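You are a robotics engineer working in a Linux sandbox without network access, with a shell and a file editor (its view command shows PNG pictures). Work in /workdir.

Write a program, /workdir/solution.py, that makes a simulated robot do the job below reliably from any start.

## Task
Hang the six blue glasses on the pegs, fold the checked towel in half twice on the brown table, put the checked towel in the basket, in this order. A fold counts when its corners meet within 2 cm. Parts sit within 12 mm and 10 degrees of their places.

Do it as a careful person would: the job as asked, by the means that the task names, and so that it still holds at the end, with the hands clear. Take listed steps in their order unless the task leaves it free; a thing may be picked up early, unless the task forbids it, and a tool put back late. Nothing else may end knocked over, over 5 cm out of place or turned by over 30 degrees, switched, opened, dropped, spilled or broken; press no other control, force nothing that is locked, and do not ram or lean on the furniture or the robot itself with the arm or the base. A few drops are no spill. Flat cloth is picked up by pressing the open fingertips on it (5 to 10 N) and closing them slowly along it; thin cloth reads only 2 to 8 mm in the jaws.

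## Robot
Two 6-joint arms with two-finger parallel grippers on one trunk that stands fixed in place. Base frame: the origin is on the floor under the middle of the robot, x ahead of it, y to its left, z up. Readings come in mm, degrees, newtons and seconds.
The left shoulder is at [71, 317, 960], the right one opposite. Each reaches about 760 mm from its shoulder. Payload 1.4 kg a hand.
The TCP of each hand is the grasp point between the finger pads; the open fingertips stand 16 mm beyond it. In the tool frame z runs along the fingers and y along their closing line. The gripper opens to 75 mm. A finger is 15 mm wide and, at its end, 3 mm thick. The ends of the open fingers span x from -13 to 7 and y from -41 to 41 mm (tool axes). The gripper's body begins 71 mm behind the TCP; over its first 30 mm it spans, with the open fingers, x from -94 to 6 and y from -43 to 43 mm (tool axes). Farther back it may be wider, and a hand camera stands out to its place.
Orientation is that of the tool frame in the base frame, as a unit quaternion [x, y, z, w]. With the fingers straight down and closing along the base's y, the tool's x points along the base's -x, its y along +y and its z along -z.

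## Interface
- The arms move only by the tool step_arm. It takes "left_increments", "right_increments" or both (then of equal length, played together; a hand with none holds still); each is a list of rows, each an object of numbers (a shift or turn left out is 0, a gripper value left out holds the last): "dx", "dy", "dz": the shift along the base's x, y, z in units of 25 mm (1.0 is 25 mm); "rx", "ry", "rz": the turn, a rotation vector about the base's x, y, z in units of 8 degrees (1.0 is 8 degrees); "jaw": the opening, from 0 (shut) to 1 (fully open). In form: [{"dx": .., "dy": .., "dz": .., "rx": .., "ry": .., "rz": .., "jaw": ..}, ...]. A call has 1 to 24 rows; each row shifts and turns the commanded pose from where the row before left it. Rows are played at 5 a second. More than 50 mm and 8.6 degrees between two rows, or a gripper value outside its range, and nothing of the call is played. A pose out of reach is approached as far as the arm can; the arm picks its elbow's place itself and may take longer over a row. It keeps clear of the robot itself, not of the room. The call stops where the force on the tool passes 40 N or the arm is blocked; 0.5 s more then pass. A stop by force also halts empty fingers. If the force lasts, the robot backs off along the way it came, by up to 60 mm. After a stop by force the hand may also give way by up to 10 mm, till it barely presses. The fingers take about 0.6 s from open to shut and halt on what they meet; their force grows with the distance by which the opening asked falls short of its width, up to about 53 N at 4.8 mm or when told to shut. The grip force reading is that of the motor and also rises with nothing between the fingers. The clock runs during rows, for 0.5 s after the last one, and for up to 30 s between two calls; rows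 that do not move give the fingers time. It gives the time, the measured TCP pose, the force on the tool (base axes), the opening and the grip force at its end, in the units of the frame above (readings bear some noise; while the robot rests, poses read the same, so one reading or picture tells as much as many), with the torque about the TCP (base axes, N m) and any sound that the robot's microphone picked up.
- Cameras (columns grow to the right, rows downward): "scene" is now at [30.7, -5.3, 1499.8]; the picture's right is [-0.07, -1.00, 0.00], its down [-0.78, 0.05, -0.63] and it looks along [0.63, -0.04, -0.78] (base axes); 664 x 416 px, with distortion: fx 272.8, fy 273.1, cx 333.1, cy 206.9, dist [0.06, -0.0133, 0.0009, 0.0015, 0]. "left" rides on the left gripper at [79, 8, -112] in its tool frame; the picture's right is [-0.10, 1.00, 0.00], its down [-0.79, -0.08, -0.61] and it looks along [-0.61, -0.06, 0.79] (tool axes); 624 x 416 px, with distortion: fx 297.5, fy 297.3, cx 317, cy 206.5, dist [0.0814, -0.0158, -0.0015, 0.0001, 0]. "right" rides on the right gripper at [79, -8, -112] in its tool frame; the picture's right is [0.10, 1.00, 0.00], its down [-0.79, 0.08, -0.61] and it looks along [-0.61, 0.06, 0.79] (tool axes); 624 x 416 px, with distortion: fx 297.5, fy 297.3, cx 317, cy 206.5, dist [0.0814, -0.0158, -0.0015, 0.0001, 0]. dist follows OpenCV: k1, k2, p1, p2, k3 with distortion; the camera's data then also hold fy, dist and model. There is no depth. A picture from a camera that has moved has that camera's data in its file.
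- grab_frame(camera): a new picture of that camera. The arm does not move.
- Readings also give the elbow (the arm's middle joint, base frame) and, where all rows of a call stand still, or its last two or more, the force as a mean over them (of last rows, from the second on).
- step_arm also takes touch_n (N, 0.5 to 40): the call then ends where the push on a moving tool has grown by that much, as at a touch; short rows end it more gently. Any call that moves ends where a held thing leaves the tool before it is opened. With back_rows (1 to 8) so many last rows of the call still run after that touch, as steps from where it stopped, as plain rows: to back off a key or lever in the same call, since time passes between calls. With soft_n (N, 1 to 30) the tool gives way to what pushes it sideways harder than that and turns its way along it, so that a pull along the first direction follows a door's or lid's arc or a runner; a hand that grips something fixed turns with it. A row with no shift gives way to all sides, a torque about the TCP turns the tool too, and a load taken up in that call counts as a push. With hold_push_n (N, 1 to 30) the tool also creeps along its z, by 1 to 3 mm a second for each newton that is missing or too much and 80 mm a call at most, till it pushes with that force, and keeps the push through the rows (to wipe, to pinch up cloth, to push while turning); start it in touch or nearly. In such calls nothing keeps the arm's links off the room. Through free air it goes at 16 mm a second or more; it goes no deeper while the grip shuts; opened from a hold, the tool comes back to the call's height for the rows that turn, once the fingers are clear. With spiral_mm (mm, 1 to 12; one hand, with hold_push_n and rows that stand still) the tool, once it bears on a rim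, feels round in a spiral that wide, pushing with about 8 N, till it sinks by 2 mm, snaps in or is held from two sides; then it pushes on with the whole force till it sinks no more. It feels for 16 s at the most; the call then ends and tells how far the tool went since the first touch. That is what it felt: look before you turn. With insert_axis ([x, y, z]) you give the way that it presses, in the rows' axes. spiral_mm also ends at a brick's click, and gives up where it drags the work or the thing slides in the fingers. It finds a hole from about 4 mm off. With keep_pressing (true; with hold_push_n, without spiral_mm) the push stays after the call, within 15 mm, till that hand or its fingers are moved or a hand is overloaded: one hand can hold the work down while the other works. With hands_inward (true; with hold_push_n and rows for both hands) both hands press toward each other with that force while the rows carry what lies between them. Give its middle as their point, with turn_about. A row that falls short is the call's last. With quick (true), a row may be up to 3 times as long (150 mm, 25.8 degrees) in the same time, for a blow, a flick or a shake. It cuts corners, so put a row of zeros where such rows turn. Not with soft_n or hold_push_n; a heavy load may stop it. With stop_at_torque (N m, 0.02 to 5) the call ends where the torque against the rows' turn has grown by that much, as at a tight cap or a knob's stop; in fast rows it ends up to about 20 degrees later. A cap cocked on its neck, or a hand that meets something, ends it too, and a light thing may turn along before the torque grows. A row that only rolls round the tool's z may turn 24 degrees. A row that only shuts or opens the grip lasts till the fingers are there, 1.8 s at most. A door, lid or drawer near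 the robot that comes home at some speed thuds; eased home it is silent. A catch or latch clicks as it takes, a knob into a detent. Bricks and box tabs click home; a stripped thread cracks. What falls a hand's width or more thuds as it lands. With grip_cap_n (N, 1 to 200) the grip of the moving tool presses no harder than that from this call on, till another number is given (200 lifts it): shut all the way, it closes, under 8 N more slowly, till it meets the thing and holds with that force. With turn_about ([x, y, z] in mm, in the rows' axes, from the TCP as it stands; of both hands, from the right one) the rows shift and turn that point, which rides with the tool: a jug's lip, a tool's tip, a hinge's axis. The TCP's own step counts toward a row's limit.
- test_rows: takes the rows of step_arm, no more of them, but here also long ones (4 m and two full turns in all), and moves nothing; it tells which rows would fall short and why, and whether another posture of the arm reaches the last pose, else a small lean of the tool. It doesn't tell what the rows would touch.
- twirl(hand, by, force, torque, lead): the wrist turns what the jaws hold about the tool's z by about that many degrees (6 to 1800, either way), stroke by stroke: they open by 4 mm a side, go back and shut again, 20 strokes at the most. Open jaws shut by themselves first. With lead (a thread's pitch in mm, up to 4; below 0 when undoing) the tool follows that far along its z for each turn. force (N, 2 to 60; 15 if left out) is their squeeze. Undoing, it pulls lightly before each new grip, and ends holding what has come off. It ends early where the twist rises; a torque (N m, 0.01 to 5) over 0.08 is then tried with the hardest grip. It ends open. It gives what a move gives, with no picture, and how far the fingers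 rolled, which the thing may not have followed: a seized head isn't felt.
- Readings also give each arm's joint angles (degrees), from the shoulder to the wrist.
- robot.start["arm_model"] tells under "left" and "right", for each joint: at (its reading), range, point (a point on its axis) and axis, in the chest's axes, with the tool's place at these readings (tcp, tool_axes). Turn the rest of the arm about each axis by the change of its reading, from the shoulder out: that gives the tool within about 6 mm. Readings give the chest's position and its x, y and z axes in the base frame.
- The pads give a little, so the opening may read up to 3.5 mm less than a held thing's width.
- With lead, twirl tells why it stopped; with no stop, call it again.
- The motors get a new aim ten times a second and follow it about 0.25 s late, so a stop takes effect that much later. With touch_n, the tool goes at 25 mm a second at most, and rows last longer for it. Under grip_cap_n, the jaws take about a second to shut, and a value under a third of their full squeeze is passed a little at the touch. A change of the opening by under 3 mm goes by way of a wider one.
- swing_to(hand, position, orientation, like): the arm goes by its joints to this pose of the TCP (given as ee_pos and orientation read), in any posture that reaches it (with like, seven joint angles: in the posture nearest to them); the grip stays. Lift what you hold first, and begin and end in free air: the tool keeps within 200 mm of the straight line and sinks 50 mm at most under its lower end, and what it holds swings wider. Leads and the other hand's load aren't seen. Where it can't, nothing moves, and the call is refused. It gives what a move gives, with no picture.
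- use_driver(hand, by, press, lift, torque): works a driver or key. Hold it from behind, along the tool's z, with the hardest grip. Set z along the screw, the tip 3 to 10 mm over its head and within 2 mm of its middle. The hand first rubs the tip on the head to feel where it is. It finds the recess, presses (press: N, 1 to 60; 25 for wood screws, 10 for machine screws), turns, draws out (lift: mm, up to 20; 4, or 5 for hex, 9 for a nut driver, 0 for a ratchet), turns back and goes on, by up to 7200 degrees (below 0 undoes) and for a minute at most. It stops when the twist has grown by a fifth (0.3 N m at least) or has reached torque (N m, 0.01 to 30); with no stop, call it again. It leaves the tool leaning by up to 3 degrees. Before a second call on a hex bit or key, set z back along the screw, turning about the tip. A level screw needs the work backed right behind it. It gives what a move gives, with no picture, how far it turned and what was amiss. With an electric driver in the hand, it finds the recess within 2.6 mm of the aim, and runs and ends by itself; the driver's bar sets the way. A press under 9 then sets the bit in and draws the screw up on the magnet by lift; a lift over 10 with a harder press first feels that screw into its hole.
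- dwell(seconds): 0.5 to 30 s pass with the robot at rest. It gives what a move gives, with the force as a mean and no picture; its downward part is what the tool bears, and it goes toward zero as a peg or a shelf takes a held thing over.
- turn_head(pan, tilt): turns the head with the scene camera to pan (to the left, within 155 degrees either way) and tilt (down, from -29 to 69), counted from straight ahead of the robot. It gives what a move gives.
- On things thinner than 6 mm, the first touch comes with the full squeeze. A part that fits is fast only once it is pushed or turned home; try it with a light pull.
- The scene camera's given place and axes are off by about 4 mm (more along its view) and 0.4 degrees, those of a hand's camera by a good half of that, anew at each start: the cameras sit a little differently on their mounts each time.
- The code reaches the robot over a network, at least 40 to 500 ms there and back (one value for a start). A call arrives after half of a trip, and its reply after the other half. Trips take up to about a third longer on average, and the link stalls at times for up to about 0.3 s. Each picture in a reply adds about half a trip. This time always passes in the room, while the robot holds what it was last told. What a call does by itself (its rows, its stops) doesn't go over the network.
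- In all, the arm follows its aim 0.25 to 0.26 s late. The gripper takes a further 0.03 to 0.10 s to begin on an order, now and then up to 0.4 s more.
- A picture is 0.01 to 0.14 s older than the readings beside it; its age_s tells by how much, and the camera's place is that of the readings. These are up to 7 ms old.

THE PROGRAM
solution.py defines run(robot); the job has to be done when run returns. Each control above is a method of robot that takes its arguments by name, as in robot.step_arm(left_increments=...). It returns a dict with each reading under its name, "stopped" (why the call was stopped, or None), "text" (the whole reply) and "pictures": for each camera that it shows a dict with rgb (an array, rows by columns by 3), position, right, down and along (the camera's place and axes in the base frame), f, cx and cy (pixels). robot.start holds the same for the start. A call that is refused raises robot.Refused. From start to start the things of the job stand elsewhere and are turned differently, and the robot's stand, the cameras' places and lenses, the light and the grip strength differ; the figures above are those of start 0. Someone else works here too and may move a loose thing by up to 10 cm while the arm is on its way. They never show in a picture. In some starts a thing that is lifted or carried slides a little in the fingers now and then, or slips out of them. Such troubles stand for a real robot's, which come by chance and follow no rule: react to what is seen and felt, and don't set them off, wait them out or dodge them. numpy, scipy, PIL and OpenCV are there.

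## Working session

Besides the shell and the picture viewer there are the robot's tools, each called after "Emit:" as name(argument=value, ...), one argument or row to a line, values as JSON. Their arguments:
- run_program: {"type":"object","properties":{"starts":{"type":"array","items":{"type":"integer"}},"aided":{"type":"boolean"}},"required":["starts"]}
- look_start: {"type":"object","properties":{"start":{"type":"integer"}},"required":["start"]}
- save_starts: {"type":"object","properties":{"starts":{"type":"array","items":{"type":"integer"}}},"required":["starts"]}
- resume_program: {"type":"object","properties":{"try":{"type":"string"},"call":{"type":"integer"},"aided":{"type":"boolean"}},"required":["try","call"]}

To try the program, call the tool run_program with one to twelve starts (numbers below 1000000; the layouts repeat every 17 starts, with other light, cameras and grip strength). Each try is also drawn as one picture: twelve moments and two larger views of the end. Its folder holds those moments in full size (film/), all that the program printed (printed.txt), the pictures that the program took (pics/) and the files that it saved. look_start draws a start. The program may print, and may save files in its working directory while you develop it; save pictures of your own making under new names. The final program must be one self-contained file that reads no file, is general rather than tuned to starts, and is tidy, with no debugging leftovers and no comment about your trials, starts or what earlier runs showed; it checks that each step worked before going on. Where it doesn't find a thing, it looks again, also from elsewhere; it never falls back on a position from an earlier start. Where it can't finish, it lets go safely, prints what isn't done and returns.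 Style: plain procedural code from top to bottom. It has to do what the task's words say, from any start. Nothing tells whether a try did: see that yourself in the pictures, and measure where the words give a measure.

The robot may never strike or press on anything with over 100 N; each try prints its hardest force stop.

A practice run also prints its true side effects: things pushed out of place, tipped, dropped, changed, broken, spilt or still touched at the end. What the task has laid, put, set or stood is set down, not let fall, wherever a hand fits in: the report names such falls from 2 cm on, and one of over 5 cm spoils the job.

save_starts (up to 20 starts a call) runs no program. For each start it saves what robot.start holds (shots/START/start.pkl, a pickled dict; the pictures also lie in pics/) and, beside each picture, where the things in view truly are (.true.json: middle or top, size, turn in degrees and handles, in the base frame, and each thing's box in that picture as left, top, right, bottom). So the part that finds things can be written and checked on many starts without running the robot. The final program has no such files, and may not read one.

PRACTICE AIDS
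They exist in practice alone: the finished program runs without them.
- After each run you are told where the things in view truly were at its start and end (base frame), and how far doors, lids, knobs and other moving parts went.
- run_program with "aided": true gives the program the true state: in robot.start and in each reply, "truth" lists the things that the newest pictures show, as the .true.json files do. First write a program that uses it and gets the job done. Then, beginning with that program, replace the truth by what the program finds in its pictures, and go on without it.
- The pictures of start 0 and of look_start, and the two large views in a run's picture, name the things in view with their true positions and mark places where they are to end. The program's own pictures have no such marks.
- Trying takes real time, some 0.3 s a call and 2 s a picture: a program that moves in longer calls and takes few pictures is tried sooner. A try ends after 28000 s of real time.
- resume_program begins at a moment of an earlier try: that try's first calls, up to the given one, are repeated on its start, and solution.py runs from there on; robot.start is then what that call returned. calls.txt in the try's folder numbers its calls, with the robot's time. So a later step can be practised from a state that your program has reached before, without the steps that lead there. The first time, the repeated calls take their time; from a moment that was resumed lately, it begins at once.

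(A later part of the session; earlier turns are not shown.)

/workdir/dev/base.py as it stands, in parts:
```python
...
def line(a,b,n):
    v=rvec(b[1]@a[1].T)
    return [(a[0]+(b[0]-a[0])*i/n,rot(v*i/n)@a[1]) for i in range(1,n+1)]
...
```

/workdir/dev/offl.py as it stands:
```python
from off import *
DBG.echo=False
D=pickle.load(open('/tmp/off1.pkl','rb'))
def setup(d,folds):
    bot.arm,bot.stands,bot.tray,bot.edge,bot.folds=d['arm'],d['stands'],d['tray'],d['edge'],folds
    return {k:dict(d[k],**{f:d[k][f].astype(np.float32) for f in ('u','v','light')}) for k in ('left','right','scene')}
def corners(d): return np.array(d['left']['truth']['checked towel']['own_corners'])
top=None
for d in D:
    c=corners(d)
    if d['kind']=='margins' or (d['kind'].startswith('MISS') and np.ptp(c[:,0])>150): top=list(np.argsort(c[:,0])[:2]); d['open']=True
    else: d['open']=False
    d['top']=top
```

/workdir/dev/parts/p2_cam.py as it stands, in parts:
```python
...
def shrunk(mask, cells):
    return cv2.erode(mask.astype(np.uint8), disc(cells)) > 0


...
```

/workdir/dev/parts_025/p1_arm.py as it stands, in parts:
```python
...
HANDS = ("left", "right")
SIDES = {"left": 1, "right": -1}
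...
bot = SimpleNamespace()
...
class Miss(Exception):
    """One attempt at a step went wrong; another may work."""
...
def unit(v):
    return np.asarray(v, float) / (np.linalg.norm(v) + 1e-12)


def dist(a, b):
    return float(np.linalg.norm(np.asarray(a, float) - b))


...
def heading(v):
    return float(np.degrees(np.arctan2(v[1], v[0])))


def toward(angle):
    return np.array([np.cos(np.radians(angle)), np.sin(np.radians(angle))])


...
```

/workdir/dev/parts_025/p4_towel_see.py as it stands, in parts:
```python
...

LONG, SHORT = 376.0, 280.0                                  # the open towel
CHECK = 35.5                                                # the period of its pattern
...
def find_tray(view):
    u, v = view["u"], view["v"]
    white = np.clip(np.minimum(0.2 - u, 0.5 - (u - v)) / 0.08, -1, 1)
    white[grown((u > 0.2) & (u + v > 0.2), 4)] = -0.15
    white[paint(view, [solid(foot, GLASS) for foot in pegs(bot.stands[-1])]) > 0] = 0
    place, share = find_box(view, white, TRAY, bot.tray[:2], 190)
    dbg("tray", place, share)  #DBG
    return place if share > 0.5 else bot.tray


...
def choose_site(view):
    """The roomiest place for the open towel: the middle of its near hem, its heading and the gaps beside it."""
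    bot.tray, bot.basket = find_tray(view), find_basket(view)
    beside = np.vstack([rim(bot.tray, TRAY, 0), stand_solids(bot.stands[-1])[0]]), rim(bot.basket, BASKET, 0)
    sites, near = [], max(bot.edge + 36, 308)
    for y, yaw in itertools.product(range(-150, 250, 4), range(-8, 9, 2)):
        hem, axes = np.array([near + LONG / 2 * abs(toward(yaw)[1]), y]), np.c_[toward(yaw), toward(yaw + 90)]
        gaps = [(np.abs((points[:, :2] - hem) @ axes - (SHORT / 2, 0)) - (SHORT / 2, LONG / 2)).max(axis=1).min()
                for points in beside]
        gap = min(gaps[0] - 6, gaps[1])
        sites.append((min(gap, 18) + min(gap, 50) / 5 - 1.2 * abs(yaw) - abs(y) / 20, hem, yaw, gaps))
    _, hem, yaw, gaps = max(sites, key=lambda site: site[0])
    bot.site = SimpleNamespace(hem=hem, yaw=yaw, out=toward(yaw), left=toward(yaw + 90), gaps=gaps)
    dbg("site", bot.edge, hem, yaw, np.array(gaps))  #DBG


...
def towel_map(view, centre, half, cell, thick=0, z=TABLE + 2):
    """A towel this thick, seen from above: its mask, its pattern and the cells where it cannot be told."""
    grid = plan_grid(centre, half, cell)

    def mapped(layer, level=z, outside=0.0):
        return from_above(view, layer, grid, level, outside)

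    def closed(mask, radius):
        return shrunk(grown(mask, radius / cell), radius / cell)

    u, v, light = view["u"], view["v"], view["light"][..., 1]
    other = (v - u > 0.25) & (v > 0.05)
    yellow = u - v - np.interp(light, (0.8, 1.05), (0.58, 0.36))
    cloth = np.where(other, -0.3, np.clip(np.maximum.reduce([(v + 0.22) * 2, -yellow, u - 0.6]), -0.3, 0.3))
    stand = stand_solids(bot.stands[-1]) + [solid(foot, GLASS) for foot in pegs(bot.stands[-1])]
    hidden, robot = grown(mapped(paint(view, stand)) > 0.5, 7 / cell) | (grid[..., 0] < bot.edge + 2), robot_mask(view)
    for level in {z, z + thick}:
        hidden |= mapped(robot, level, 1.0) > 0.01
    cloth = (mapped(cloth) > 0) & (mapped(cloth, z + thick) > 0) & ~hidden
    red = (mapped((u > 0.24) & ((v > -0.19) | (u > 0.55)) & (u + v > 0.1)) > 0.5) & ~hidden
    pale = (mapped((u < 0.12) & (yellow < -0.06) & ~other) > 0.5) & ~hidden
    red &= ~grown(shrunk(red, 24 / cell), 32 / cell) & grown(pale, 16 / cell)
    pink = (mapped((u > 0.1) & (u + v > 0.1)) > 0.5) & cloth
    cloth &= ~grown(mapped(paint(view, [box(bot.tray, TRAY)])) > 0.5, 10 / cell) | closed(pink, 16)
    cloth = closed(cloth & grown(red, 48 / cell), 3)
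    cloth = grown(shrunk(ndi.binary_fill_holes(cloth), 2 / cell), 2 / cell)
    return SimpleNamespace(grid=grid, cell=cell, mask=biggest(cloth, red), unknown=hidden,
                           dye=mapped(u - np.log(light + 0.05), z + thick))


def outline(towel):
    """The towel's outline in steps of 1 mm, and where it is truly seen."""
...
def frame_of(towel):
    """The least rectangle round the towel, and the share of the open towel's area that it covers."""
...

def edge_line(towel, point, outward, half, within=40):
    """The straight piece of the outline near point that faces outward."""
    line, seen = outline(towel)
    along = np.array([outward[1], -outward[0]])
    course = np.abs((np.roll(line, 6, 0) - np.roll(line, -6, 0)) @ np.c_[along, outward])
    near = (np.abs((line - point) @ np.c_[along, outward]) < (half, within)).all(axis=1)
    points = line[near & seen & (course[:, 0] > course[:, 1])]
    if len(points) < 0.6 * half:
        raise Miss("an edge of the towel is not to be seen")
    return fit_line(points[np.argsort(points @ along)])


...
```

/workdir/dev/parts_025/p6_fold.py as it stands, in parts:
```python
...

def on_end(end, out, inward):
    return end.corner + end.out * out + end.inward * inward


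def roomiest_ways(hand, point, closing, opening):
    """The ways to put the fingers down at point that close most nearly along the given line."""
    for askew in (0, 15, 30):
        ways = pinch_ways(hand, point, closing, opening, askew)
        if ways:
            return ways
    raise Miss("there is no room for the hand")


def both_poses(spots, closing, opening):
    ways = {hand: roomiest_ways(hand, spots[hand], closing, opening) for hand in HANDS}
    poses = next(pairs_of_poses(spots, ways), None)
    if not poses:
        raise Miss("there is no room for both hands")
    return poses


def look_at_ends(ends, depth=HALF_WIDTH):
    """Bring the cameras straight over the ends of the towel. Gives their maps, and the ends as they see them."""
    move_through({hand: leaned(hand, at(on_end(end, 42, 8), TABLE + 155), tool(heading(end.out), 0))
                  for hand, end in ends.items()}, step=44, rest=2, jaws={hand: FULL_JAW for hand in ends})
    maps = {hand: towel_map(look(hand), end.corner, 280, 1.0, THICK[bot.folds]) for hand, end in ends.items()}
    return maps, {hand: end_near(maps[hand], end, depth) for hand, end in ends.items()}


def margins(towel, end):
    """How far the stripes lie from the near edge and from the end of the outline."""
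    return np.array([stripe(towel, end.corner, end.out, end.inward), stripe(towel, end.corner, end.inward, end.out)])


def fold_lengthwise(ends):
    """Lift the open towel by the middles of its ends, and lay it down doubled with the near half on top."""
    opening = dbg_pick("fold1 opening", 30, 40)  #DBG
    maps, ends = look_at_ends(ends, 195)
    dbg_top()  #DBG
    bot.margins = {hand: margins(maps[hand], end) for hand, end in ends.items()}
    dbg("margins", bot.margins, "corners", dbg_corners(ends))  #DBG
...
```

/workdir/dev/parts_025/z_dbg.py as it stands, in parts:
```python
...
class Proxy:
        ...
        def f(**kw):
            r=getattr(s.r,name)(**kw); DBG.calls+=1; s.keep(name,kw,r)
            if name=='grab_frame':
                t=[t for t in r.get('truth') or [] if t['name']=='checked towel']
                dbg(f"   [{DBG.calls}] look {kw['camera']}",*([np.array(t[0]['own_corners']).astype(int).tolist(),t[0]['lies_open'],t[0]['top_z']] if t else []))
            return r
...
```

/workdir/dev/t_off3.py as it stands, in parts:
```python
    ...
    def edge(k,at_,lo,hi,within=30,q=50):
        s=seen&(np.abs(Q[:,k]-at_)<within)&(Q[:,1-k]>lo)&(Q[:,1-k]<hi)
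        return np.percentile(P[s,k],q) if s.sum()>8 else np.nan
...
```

```bash
cd /workdir/dev; ls -lt --time-style=+%H:%M parts | head -5; ls /tmp/off1.pkl
```

```text
total 108
-rw-r--r-- 1 agent agent 14177 00:02 p2_cam.py
-rw-r--r-- 1 agent agent  2590 21:25 p9_run.py
-rw-r--r-- 1 agent agent  5069 21:25 z_dbg.py
-rw-r--r-- 1 agent agent  2168 21:24 p7_basket.py
/tmp/off1.pkl
```

```bash
cd /workdir/dev; grep -h '^again' /workdir/runs/025_start*/log.txt | python3 -c "
import sys,numpy as np,re
a=np.array([np.fromstring(re.search(r'\[(.*)\]',l).group(1),sep=' ') for l in sys.stdin]); print(len(a),a.mean(0),a.std(0),np.abs(a).max(0))"
python3 - <<'E'
p='parts/p4_towel_see.py'; s=open(p).read()
s=s.replace("LONG, SHORT = 376.0, 280.0 ","LONG, SHORT = 376.0, 275.0 ")
s=s.replace("    return place if share > 0.5 else bot.tray","    return place if share > 0.6 and place[0] > bot.edge + 30 else bot.tray")
s=s.replace("gap = min(gaps[0] - 6, gaps[1])","gap = min(gaps[0] - 12, gaps[1])")
s=s.replace("dye=mapped(u - np.log(light + 0.05), z + thick))","dye=mapped(u, z + thick / 2))")
s=s[:s.index("def edge_line(")]+'''def on_end(end, out, inward):
    return end.corner + end.out * out + end.inward * inward


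def stripes(towel, middle, across):
    """The red stripes round middle that cross about this direction: their normal, and a point on one."""
    away = towel.grid[::2, ::2] - middle
    weight = np.exp(-(away ** 2).sum(2) / (2 * 26 ** 2)) * shrunk(towel.mask, 7 / towel.cell)[::2, ::2]
    used = weight > 0.03
    if used.sum() < 200:
        raise Miss("the towel is not where it was")
    dye, weight = towel.dye[::2, ::2][used], weight[used]
    normals = toward(heading(across) + np.arange(-16, 16.1, 0.5)).T
    waves = (dye - np.average(dye, weights=weight)) * weight @ np.exp(2j * np.pi * away[used] @ normals.T / CHECK)
    best = np.abs(waves).argmax()
    return normals[best], middle + normals[best] * np.angle(waves[best]) * CHECK / (2 * np.pi)


def edge_level(points, level, first, last):
    """The first coordinate of the edge that runs near this level, where the second is from first to last."""
    on_edge = points[(np.abs(points[:, 0] - level) < 32) & (points[:, 1] > first) & (points[:, 1] < last), 0]
    if len(on_edge) < 0.4 * (last - first):
        raise Miss("an edge of the towel is not to be seen")
    return np.median(on_edge)


def end_near(towel, guess):
    """An end of the towel: its near corner, the ways from there out along the end and inward along the near edge.

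    Also its outline in these two directions, how far the stripes lie inside it and how much of the corner is missing."""
    normals, marks = zip(*[stripes(towel, on_end(guess, 52, 58), way) for way in (guess.out, guess.inward)])
    normals, (line, seen) = np.array(normals).T, outline(towel)
    ways, corner = np.linalg.inv(normals), guess.corner
    for first, last in ((40, 110), (22, 70)):
        points = (line[seen] - corner) @ normals
        corner = corner + np.array([edge_level(points[:, ::way], 0, first, last) for way in (1, -1)]) @ ways
    return SimpleNamespace(corner=corner, out=unit(ways[0]), inward=unit(ways[1]), line=(line[seen] - corner) @ normals,
                           margins=np.diag((marks - corner) @ normals), ear=np.linalg.norm(line - corner, axis=1).min())


def ends_of(towel, hands=HANDS):
    """The left and the right end of a towel that lies square before the robot."""
    frame = frame_of(towel)
    along = max(frame.along, frame.across, -frame.across, key=lambda way: way[1])
    out = np.array([along[1], -along[0]])
    half = np.abs((frame.corners - frame.middle) @ np.c_[along, out]).max(axis=0)
    return {hand: end_near(towel, SimpleNamespace(corner=frame.middle + SIDES[hand] * along * half[0] - out * half[1],
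                                                  inward=-SIDES[hand] * along, out=out)) for hand in hands}
'''
open(p,'w').write(s)
E
cat > t_off6.py <<'E'
from offl import *
for d in D:
    if not d['open']: continue
    V=setup(d,0); c=corners(d)
    sc=towel_map(V['scene'],c[:,:2].mean(0),400,1.5,0); f=frame_of(sc)
    try: ends=ends_of(sc)
    except Miss as m: print('no ends',d['run'],d['call'],m); continue
    s=f"{d['run']} {d['call']} area {f.area:.2f} len {dist(ends['left'].corner,ends['right'].corner):.0f}"
    for h in HANDS:
        t=min(c,key=lambda p:dist(p[:2],ends[h].corner))
        try:
            e=end_near(towel_map(V[h],ends[h].corner,280,1.0,0),ends[h])
            s+=f" | {ends[h].ear:4.1f} {e.ear:4.1f} true {((t[:2]-e.corner)@np.c_[e.out,e.inward]).round()} z{t[2]-750:.0f} m{(e.margins%CHECK).round()} skew {e.out@e.inward:.2f}"
        except Miss as m: s+=f' | {ends[h].ear:4.1f} miss'
    print(s)
E
python3 t_off6.py
```

```text
48 [-1.55625    -0.09791667] [2.7641233  0.17735274] [11.3  0.7]
138 556 area 0.98 len 375 |  5.2  4.1 true [5. 3.] z1 m[25.  3.] skew 0.01 |  7.4  5.8 true [10.  2.] z13 m[23. 15.] skew -0.07
139 365 area 0.88 len 370 |  1.3  0.1 true [6. 4.] z1 m[ 2. 15.] skew -0.04 |  5.9  5.6 true [1. 3.] z1 m[33.  1.] skew -0.04
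139 423 area 0.87 len 379 | 11.6 10.5 true [22. 17.] z1 m[22. 17.] skew -0.04 |  3.2  0.4 true [ 4. -3.] z1 m[24.  2.] skew -0.03
no ends 139 509 an edge of the towel is not to be seen
no ends 139 516 an edge of the towel is not to be seen
no ends 139 523 an edge of the towel is not to be seen
139 622 area 0.87 len 370 |  5.4  2.4 true [0. 9.] z1 m[34. 12.] skew -0.07 |  4.9  1.6 true [ 4. -1.] z2 m[2. 2.] skew -0.02
141 220 area 0.88 len 379 |  4.4  2.0 true [4. 1.] z2 m[ 3. 18.] skew -0.00 |  4.2  1.5 true [ 6. -1.] z1 m[3. 1.] skew -0.04
141 236 area 0.86 len 378 |  3.9  1.9 true [4. 0.] z2 m[ 3. 18.] skew -0.02 |  4.7  1.1 true [ 6. -2.] z1 m[3. 1.] skew -0.07
141 348 area 0.92 len 380 |  3.0  0.3 true [ 3. -1.] z2 m[24. 17.] skew -0.05 |  4.3  2.7 true [5. 1.] z1 m[24.  2.] skew -0.02
142 265 area 0.92 len 384 |  3.4  0.8 true [-2. -0.] z1 m[ 4. 19.] skew -0.03 |  5.4  1.0 true [2. 2.] z1 m[3. 3.] skew -0.03
142 281 area 0.90 len 384 |  1.9  0.5 true [-2. -1.] z1 m[ 3. 19.] skew -0.04 |  5.1  0.7 true [2. 2.] z1 m[1. 3.] skew -0.04
142 422 area 0.91 len 376 |  4.4  1.2 true [-1. -0.] z1 m[ 2. 18.] skew -0.03 |  6.1  2.1 true [2. 2.] z6 m[3. 2.] skew -0.06
142 438 area 0.87 len 381 |  3.8  0.4 true [-1. -1.] z1 m[ 2. 18.] skew -0.04 |  5.7  1.8 true [3. 2.] z6 m[3. 3.] skew -0.06
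142 526 area 0.90 len 381 |  9.3  9.3 true [11. 15.] z1 m[22. 17.] skew -0.07 |  3.5  0.7 true [3. 1.] z3 m[24.  3.] skew -0.04
142 612 area 0.92 len 382 |  2.3  0.3 true [-3.  0.] z1 m[ 3. 19.] skew -0.02 |  7.2  4.5 true [8. 2.] z12 m[3. 2.] skew -0.05
142 699 area 0.90 len 383 | 10.3  9.4 true [12. 13.] z1 m[23. 18.] skew -0.05 |  3.9  1.9 true [4. 2.] z2 m[25.  3.] skew -0.02
142 725 area 0.82 len 378 | 10.8 10.6 true [12. 15.] z1 m[22. 18.] skew -0.03 |  3.3  1.0 true [5. 2.] z4 m[23.  3.] skew -0.05
144 193 area 0.89 len 381 |  9.9  8.8 true [18.  9.] z10 m[24. 16.] skew -0.03 |  2.3  1.0 true [10. -4.] z1 m[23.  2.] skew -0.05
144 211 area 0.86 len 380 |  9.4  8.2 true [18.  7.] z10 m[24. 16.] skew -0.05 |  2.2  1.1 true [10. -4.] z1 m[23.  2.] skew -0.05
no ends 144 584 an edge of the towel is not to be seen
144 665 area 0.87 len 381 |  6.9  3.6 true [10.  6.] z6 m[1. 2.] skew -0.06 |  2.2  0.6 true [ 8. -4.] z3 m[ 3. 17.] skew -0.03
147 273 area 0.85 len 375 | 10.9  8.8 true [10.  3.] z1 m[22. 13.] skew -0.07 |  3.8  2.3 true [-1.  6.] z1 m[23.  2.] skew 0.00
147 289 area 0.82 len 375 |  7.6  7.8 true [9. 2.] z1 m[21. 14.] skew -0.08 |  3.5  2.6 true [-0.  6.] z1 m[23.  3.] skew 0.00
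147 401 area 0.85 len 379 | 10.8  7.7 true [ 9. -0.] z3 m[27. 17.] skew 0.00 | 15.0 13.7 true [13.  8.] z1 m[1. 2.] skew -0.03
147 419 area 0.85 len 380 | 10.2  7.5 true [ 9. -0.] z2 m[29. 17.] skew -0.02 | 13.0 11.5 true [10.  8.] z1 m[1. 2.] skew -0.03
147 551 area 0.87 len 374 | 12.3  8.7 true [8. 5.] z1 m[20.  9.] skew -0.11 |  2.3  1.3 true [-2.  5.] z1 m[24.  3.] skew 0.00
```

```bash
cd /workdir/dev; ls; wc -l parts/*; cat build.py
```

```text
an1.py
an2.py
base.py
build.py
cl.py
col.py
col2.py
data1.pkl
e1.py
e10.py
e11.py
e12.py
e12full.py
e13.py
e14.py
e15.py
e16.py
e2.py
e3.py
e4.py
e4_.py
e5.py
e6.py
e7.py
e8.py
e9.py
e_lib.py
efull.py
f10.png
f3.png
f4.png
f5.png
fit1.pkl
fit1.py
fit2.py
fit3.py
fit4.py
fit5.py
gr.py
hem.pkl
lay.pkl
m1.png
m2.png
mkdata.py
mont.py
off.py
offl.py
old_p5.txt
ov.py
parts
parts_013
parts_014
parts_023
parts_025
pol.py
poses.pkl
reach.py
show.py
show2.py
show3.py
show4.py
show5.py
show6.py
show7.py
sil.py
simbot.py
sum.sh
t_bal.py
t_bas.py
t_c.py
t_cal.py
t_cal2.py
t_cal3.py
t_cl.py
t_crumple.py
t_d2.py
t_d3.py
t_dry.py
t_e10.py
t_e7.py
t_e8.py
t_e9.py
t_ear.py
t_f.py
t_flap.py
t_gl.py
t_hang.py
t_hem.py
t_hem2.py
t_inf.py
t_lane.py
t_lane2.py
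t_lane3.py
t_lay.py
t_lay2.py
t_lay3.py
t_lim.py
t_m.py
t_miss.py
t_off0.py
t_off1.py
t_off2.py
t_off3.py
t_off4.py
t_off5.py
t_off6.py
t_pat.py
t_play.py
t_play2.py
t_pol.py
t_r.py
t_r1.py
t_reach.py
t_reg.py
t_sp.py
t_stat.py
t_top.py
t_tray.py
t_tw.py
t_two.py
t_v.py
t_x.py
t_x1.py
t_x2.py
t_y.py
t_z.py
  346 parts/p1_arm.py
  308 parts/p2_cam.py
  322 parts/p3_glass.py
  225 parts/p4_towel_see.py
  422 parts/p5_towel_hold.py
  192 parts/p6_fold.py
   44 parts/p7_basket.py
   78 parts/p9_run.py
   92 parts/z_dbg.py
 2029 total
import sys,glob,re
def source(extra=None,final=False):
    files=sorted(glob.glob('/workdir/dev/parts/p*.py'))
    if extra: files=[f for f in files if 'p9' not in f]+[extra]
    s=''.join(open(f).read() for f in files)
    if final: return ''.join(l for l in s.splitlines(True) if '#DBG' not in l)
    if not re.search(r'^def run\(',s,re.M): s+='\ndef run(robot): pass\n'
    return s+open('/workdir/dev/parts/z_dbg.py').read()
if __name__=='__main__':
    a=sys.argv[1:] 
    s=source(final=True) if a==['final'] else source(a[0] if a else None)
    compile(s,'solution.py','exec'); open('/workdir/solution.py','w').write(s)
```

```bash
cd /workdir/dev; cat parts/p1_arm*
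```

```text
"""Hang six glasses on their pegs, spread and fold the towel twice, lay it in the basket.

Lengths are in mm and angles in degrees, in the robot's base frame.
A pose is a pair (place of the fingertips, rotation matrix of the tool).
"""
import itertools
from types import SimpleNamespace

import cv2
import numpy as np
from scipy import ndimage as ndi
from scipy.optimize import minimize
from scipy.spatial.transform import Rotation

HANDS = ("left", "right")
SIDES = {"left": 1, "right": -1}
TABLE = 750.0
UP = np.array([0.0, 0.0, 1.0])
TIP = np.array([5.0, 0.0, 16.0])                            # fingertips in the tool frame
CAMERA = np.array([80.0, 0.0, -135.0])                      # a hand's camera, from the fingertips
TRUNK = (192.0, 892.0)                                      # x and z within which a camera meets the trunk
FULL_JAW = 75.0
POSTURE = np.array([0.0, 30.0, 88.0, 38.0, 90.0, 0.0])      # usual joint angles at work
ELBOW_BEND = 31.0                                           # a straighter arm reads false forces
FRICTION = np.array([0.22, 1.0, 1.0, 0.98, 0.76, 0.85])     # how far each joint trails its aim
DROOP = np.array([0.0, -0.1, 0.2, 0.15, 0.1, 0.05])         # where it rests without friction
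STIFFNESS = np.array([80.0, 80.0, 80.0, 10.0, 10.0, 10.0])  # N m per radian

bot = SimpleNamespace()


class Trouble(Exception):
    """A step cannot be finished."""


class Miss(Exception):
    """One attempt at a step went wrong; another may work."""


# ---------------------------------------------------------------- geometry

def unit(v):
    return np.asarray(v, float) / (np.linalg.norm(v) + 1e-12)


def dist(a, b):
    return float(np.linalg.norm(np.asarray(a, float) - b))


def at(xy, z):
    return np.array([xy[0], xy[1], z], float)


def heading(v):
    return float(np.degrees(np.arctan2(v[1], v[0])))


def toward(angle):
    return np.array([np.cos(np.radians(angle)), np.sin(np.radians(angle))])


def wrap(angle, period=360.0):
    return (angle + period / 2) % period - period / 2


def turn(vector):
    """Rotation matrix of a rotation vector given in degrees."""
    return cv2.Rodrigues(np.radians(np.asarray(vector, float)))[0]


def turn_between(a, b):
    """Rotation vector, in degrees, that takes the axes a to the axes b."""
    return np.degrees(Rotation.from_matrix(b @ a.T).as_rotvec())


def tool(azimuth, tilt, roll=0.0):
    """Fingers that lean from straight down by tilt, toward azimuth."""
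    return turn([0, 0, azimuth]) @ turn([0, 180 - tilt, 0]) @ turn([0, 0, roll])


# ---------------------------------------------------------------- kinematics

def read_arm_model(start, hand):
    model = start["arm_model"][hand]
    chest, axes = np.array(start["chest position"]), np.array(start["chest axes"]).T
    used = [i for i, (low, high) in enumerate(model["range"]) if high > low]
    tool_axes = Rotation.from_matrix(axes @ np.array(model["tool_axes"]).T).as_matrix()
    return SimpleNamespace(
        used=used, zero=np.array(model["at"])[used], range=np.array(model["range"])[used].T,
        points=np.array(model["point"])[used] @ axes.T + chest,
        axes=np.array([unit(axes @ model["axis"][i]) for i in used]),
        tip=axes @ model["tcp"] + chest + tool_axes @ TIP, tool=tool_axes,
        side=np.zeros(6),       # which way each joint last turned, from -1 to 1
        errors=np.zeros(24))    # offset, gain and play of the joints, error of the camera's mount


def chain(hand, q):
    """Pose at the joint angles q, and a point and the axis of each joint."""
    arm = bot.arm[hand]
    R, shift, points, axes = np.eye(3), np.zeros(3), [], []
    for point, axis, angle in zip(arm.points, arm.axes, q - arm.zero):
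        points.append(R @ point + shift)
        axes.append(R @ axis)
        step = turn(axis * angle)
        shift, R = shift + R @ (point - step @ point), R @ step
    return R @ arm.tip + shift, R @ arm.tool, np.array(points), np.array(axes)


def forward(hand, q):
    """Pose at the joint angles q, and the joints' Jacobian (per radian)."""
    tip, R, points, axes = chain(hand, q)
    return tip, R, np.c_[np.cross(axes, tip - points), axes].T


def arm_balls(hand, q):
    """Centres and radii of balls that cover an arm, its gripper's body and its camera."""
    tip, R, points, _ = chain(hand, q)
    spine = [*points[1:5], tip - 135 * R[:, 2]]
    balls = [(a + (b - a) * s, 52) for a, b in zip(spine, spine[1:]) for s in np.linspace(0, 1, 6)]
    balls += [(tip + R @ offset, radius) for offset, radius in (
        ((-40, 25, -105), 42), ((-40, -25, -105), 42), ((-5, 0, -50), 28),
        ((40, 0, -150), 22), (CAMERA, 26))]
    return np.array([np.r_[centre, radius] for centre, radius in balls])


def true_joints(q, side, errors):
    """The angles at which the joints truly stand when they read q."""
    return q + errors[:6] + errors[6:12] * (q - POSTURE) / 50 - errors[12:18] * side


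def read_joints(angles, side, errors):
    """What the joints read when they truly stand at these angles."""
    return POSTURE + (angles - true_joints(POSTURE, side, errors)) / (1 + errors[6:12] / 50)


def bearing(hand, p):
    return heading(np.asarray(p)[:2] - bot.arm[hand].points[0, :2])


def inverse(hand, pose, q=None, margin=3.0):
    """True joint angles for a pose, and by how much they fall short of it."""
    arm = bot.arm[hand]
    if q is None:
        q = np.r_[bearing(hand, pose[0]) * arm.axes[0, 2], POSTURE[1:]]
    low, high = true_joints(arm.range + [[margin], [-margin]], 0, arm.errors)
    low[2] = ELBOW_BEND + 1.5 * margin
    weight = np.array([1, 1, 1, 150, 150, 150.0])
    for _ in range(40):
        p, R, J = forward(hand, q)
        miss = weight * np.r_[pose[0] - p, np.radians(turn_between(R, pose[1]))]
        if np.linalg.norm(miss) < 0.1:
            break
        J = J * weight[:, None]
        step = np.degrees(np.linalg.solve(J.T @ J + 50 * np.eye(6), J.T @ miss))
        stuck = ((q <= low) & (step < 0)) | ((q >= high) & (step > 0))
        if stuck.any():
            J[:, stuck] = 0
            step = np.degrees(np.linalg.solve(J.T @ J + 50 * np.eye(6), J.T @ miss))
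        if np.abs(step).max() < 0.005:
            break
        q = np.clip(q + step * min(1.0, 20 / np.abs(step).max()), low, high)
    return q, float(np.linalg.norm(miss))


def reaches(hand, pose, margin=6.0):
    camera = pose[0] + pose[1] @ CAMERA
    if dist(camera[:2], bot.arm[hand].points[0, :2]) < 104 or (camera[0] < TRUNK[0] and camera[2] < TRUNK[1]):
        return False
    return inverse(hand, pose, margin=margin)[1] < 1


def leaned(hand, p, R):
    """The pose at p with the axes R, leaned outward or inward no more than the arm needs."""
    across = np.cross(at(toward(bearing(hand, p)), 0), UP)
    poses = [(np.asarray(p, float), turn(across * lean) @ R) for lean in
             [*range(0, 80, 5), -8, -16, -24, -32]]
    return next((pose for pose in poses if reaches(hand, pose)), poses[9])


def clearance(poses):
    """The gap between the two arms at these poses."""
    a, b = (arm_balls(hand, inverse(hand, poses[hand])[0]) for hand in HANDS)
    return (np.linalg.norm(a[:, None, :3] - b[:, :3], axis=2) - a[:, 3:] - b[:, 3]).min()


def joints(hand):
    return np.array(bot.now[hand + "_joint angles"], float)[bot.arm[hand].used]


def angles(hand):
    return true_joints(joints(hand), bot.arm[hand].side, bot.arm[hand].errors)


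def where(hand):
    """The true pose of a hand."""
    return forward(hand, angles(hand))[:2]


def width(hand):
    return bot.now[hand + "_width"]


# ---------------------------------------------------------------- motion

def connect(robot):
    bot.robot, bot.now = robot, robot.start
    bot.arm = {hand: read_arm_model(robot.start, hand) for hand in HANDS}
    bot.head_error = np.zeros(6)
    bot.balance = {}
    for hand in HANDS:
        restart_aim(hand, joints(hand), False)


def restart_aim(hand, sent, unsure):
    """Take the place where a hand stands as its aim; sent is what its motors were last told."""
    arm = bot.arm[hand]
    arm.sent, arm.unsure, arm.goal = sent, unsure, angles(hand)
    arm.aim, arm.push = where(hand), np.zeros(3)


def send(targets, jaws=None, **options):
    """Play joint targets, one a row, as the shifts and turns that step_arm takes."""
    count = max(len(qs) for qs in targets.values())
    for first in range(0, count, 24):
        rows = {}
        for hand, qs in targets.items():
            arm = bot.arm[hand]
            poses = [forward(hand, q)[:2] for q in [arm.sent] + qs[first:first + 24]]
            arm.sent = qs[first:first + 24][-1]
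            rows[hand + "_increments"] = []
            for i, ((p0, R0), (p1, R1)) in enumerate(zip(poses, poses[1:])):
                change = np.r_[(p1 - R1 @ TIP - p0 + R0 @ TIP) / 25, turn_between(R0, R1) / 8]
                row = dict(zip(("dx", "dy", "dz", "rx", "ry", "rz"), change.tolist()))
                if jaws and hand in jaws:
                    row["jaw"] = float(np.broadcast_to(jaws[hand], count)[first + i]) / FULL_JAW
                rows[hand + "_increments"].append(row)
        bot.now = bot.robot.step_arm(**rows, **options)
        dbg_call(targets)  #DBG
        if bot.now["stopped"] or "out of reach" in bot.now["text"]:
            for hand in targets:
                restart_aim(hand, joints(hand), True)
            raise Miss(bot.now["stopped"] or "an arm fell short of its pose")


def spring(hand, q, force):
    """How far the aim of the soft joints must lie beyond q to press with this force."""
    return np.degrees(forward(hand, q)[2][:3].T @ force / 1000 / STIFFNESS)


def fit_rows(targets, jaws):
    """Put rows between those that shift or turn more than a row may."""
    count = len(next(iter(targets.values())))
    parts = np.ones(count, int)
    for hand, qs in targets.items():
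        poses = [forward(hand, q)[:2] for q in [bot.arm[hand].sent] + qs]
        for i, ((p0, R0), (p1, R1)) in enumerate(zip(poses, poses[1:])):
            size = max(dist(p0, p1) / 45, np.linalg.norm(turn_between(R0, R1)) / 8.2)
            parts[i] = max(parts[i], int(size) + 1)
    for hand, qs in targets.items():
        before = [bot.arm[hand].sent] + qs
        targets[hand] = [a + (b - a) * (k + 1) / n
                         for a, b, n in zip(before, qs, parts) for k in range(n)]
    return targets, {hand: np.repeat(np.broadcast_to(jaw, count), parts)
                     for hand, jaw in (jaws or {}).items()}


def follow(paths, jaws=None, push=None, **options):
    """Lead the hands along lists of poses, with the joints' friction made up for."""
    targets = {}
    for hand, path in paths.items():
        arm = bot.arm[hand]
        force = np.zeros(3) if push is None else np.asarray(push[hand], float)
        targets[hand] = []
        for i, pose in enumerate(path):
            q, short = inverse(hand, pose, arm.goal)
            if short > 5: dbg("SHORT", hand, pose[0], short, q)  #DBG
            arm.side = np.clip(arm.side + (q - arm.goal) / 0.3, -1, 1)
            share = min(1.0, (i + 1) / min(3, len(path)))
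            sent = (read_joints(q, arm.side, arm.errors) + FRICTION * arm.side - DROOP
                    + spring(hand, q, arm.push + (force - arm.push) * share))
            targets[hand].append(np.clip(sent, arm.range[0] + 2.5, arm.range[1] - 2.5))
            arm.goal = q
        arm.aim, arm.push = path[-1], force
    send(*fit_rows(targets, jaws), **options)


def blend(a, b, share):
    return a[0] + (b[0] - a[0]) * share, turn(turn_between(a[1], b[1]) * share) @ a[1]


def travel(routes, step=35.0, jaws=None, rest=0, **options):
    """Move the hands together in straight legs through poses; step is the mm a row."""
    paths = {hand: [] for hand in routes}
    for leg in range(len(next(iter(routes.values())))):
        ends = {hand: (paths[hand][-1] if leg else bot.arm[hand].aim, route[leg])
                for hand, route in routes.items()}
        count = int(max(max(dist(a[0], b[0]) / step,
                            np.linalg.norm(turn_between(a[1], b[1])) / 6.5)
                        for a, b in ends.values())) + 1
        for hand, (a, b) in ends.items():
            paths[hand] += [blend(a, b, (i + 1) / count) for i in range(count)]
    follow({hand: path + path[-1:] * rest for hand, path in paths.items()}, jaws, **options)


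def go(hand, *route, jaw=None, **options):
    travel({hand: route}, jaws=None if jaw is None else {hand: jaw}, **options)


def raised(pose, by):
    return pose[0] + UP * by, pose[1]


def settle(hands, within=2.5, tries=2):
    """Nudge the joints that keep the hands off their aim."""
    for _ in range(tries):
        targets = {}
        for hand in hands:
            arm = bot.arm[hand]
            p, R, J = forward(hand, angles(hand))
            if dist(p, arm.aim[0]) < within and np.linalg.norm(turn_between(R, arm.aim[1])) < within:
                continue
            miss, held = arm.goal - angles(hand), arm.sent + DROOP - joints(hand)
            onward = miss * arm.side > 0.5 * np.abs(miss)
            effect = np.radians(np.abs(miss)) * np.maximum(np.linalg.norm(J[:3], axis=0), 80)
            off = effect > np.where(onward, 0.8, 1.4)
            arm.side = np.where(off, np.sign(miss), arm.side)
            lead = np.where(onward, held, 0.8 * FRICTION * arm.side)
            sent = read_joints(arm.goal, arm.side, arm.errors) + lead - DROOP
            targets[hand] = [np.where(off, sent, arm.sent)] * 3
        if not targets:
            return
        send(*fit_rows(targets, None))


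def set_jaws(jaws, rows=3):
    """Move the fingers evenly to these openings while the arms keep their aim and push."""
    steps = {hand: np.r_[np.clip(np.linspace(width(hand), jaw, rows + 1)[1:], 0, FULL_JAW), jaw]
             for hand, jaw in jaws.items()}
    # Rows that stand quite still would each wait for the fingers, so the wrist rolls a little.
    rolls = [np.r_[0, 0, 0, 0, 0, 0.3 * ((rows - row) % 2 if row < rows else 0)] for row in range(1, rows + 2)]
    send({hand: [bot.arm[hand].sent + roll for roll in rolls] for hand in jaws}, steps)


def lag(hand):
    """How far a hand stands from its aim."""
    return where(hand)[0] - bot.arm[hand].aim[0]
```

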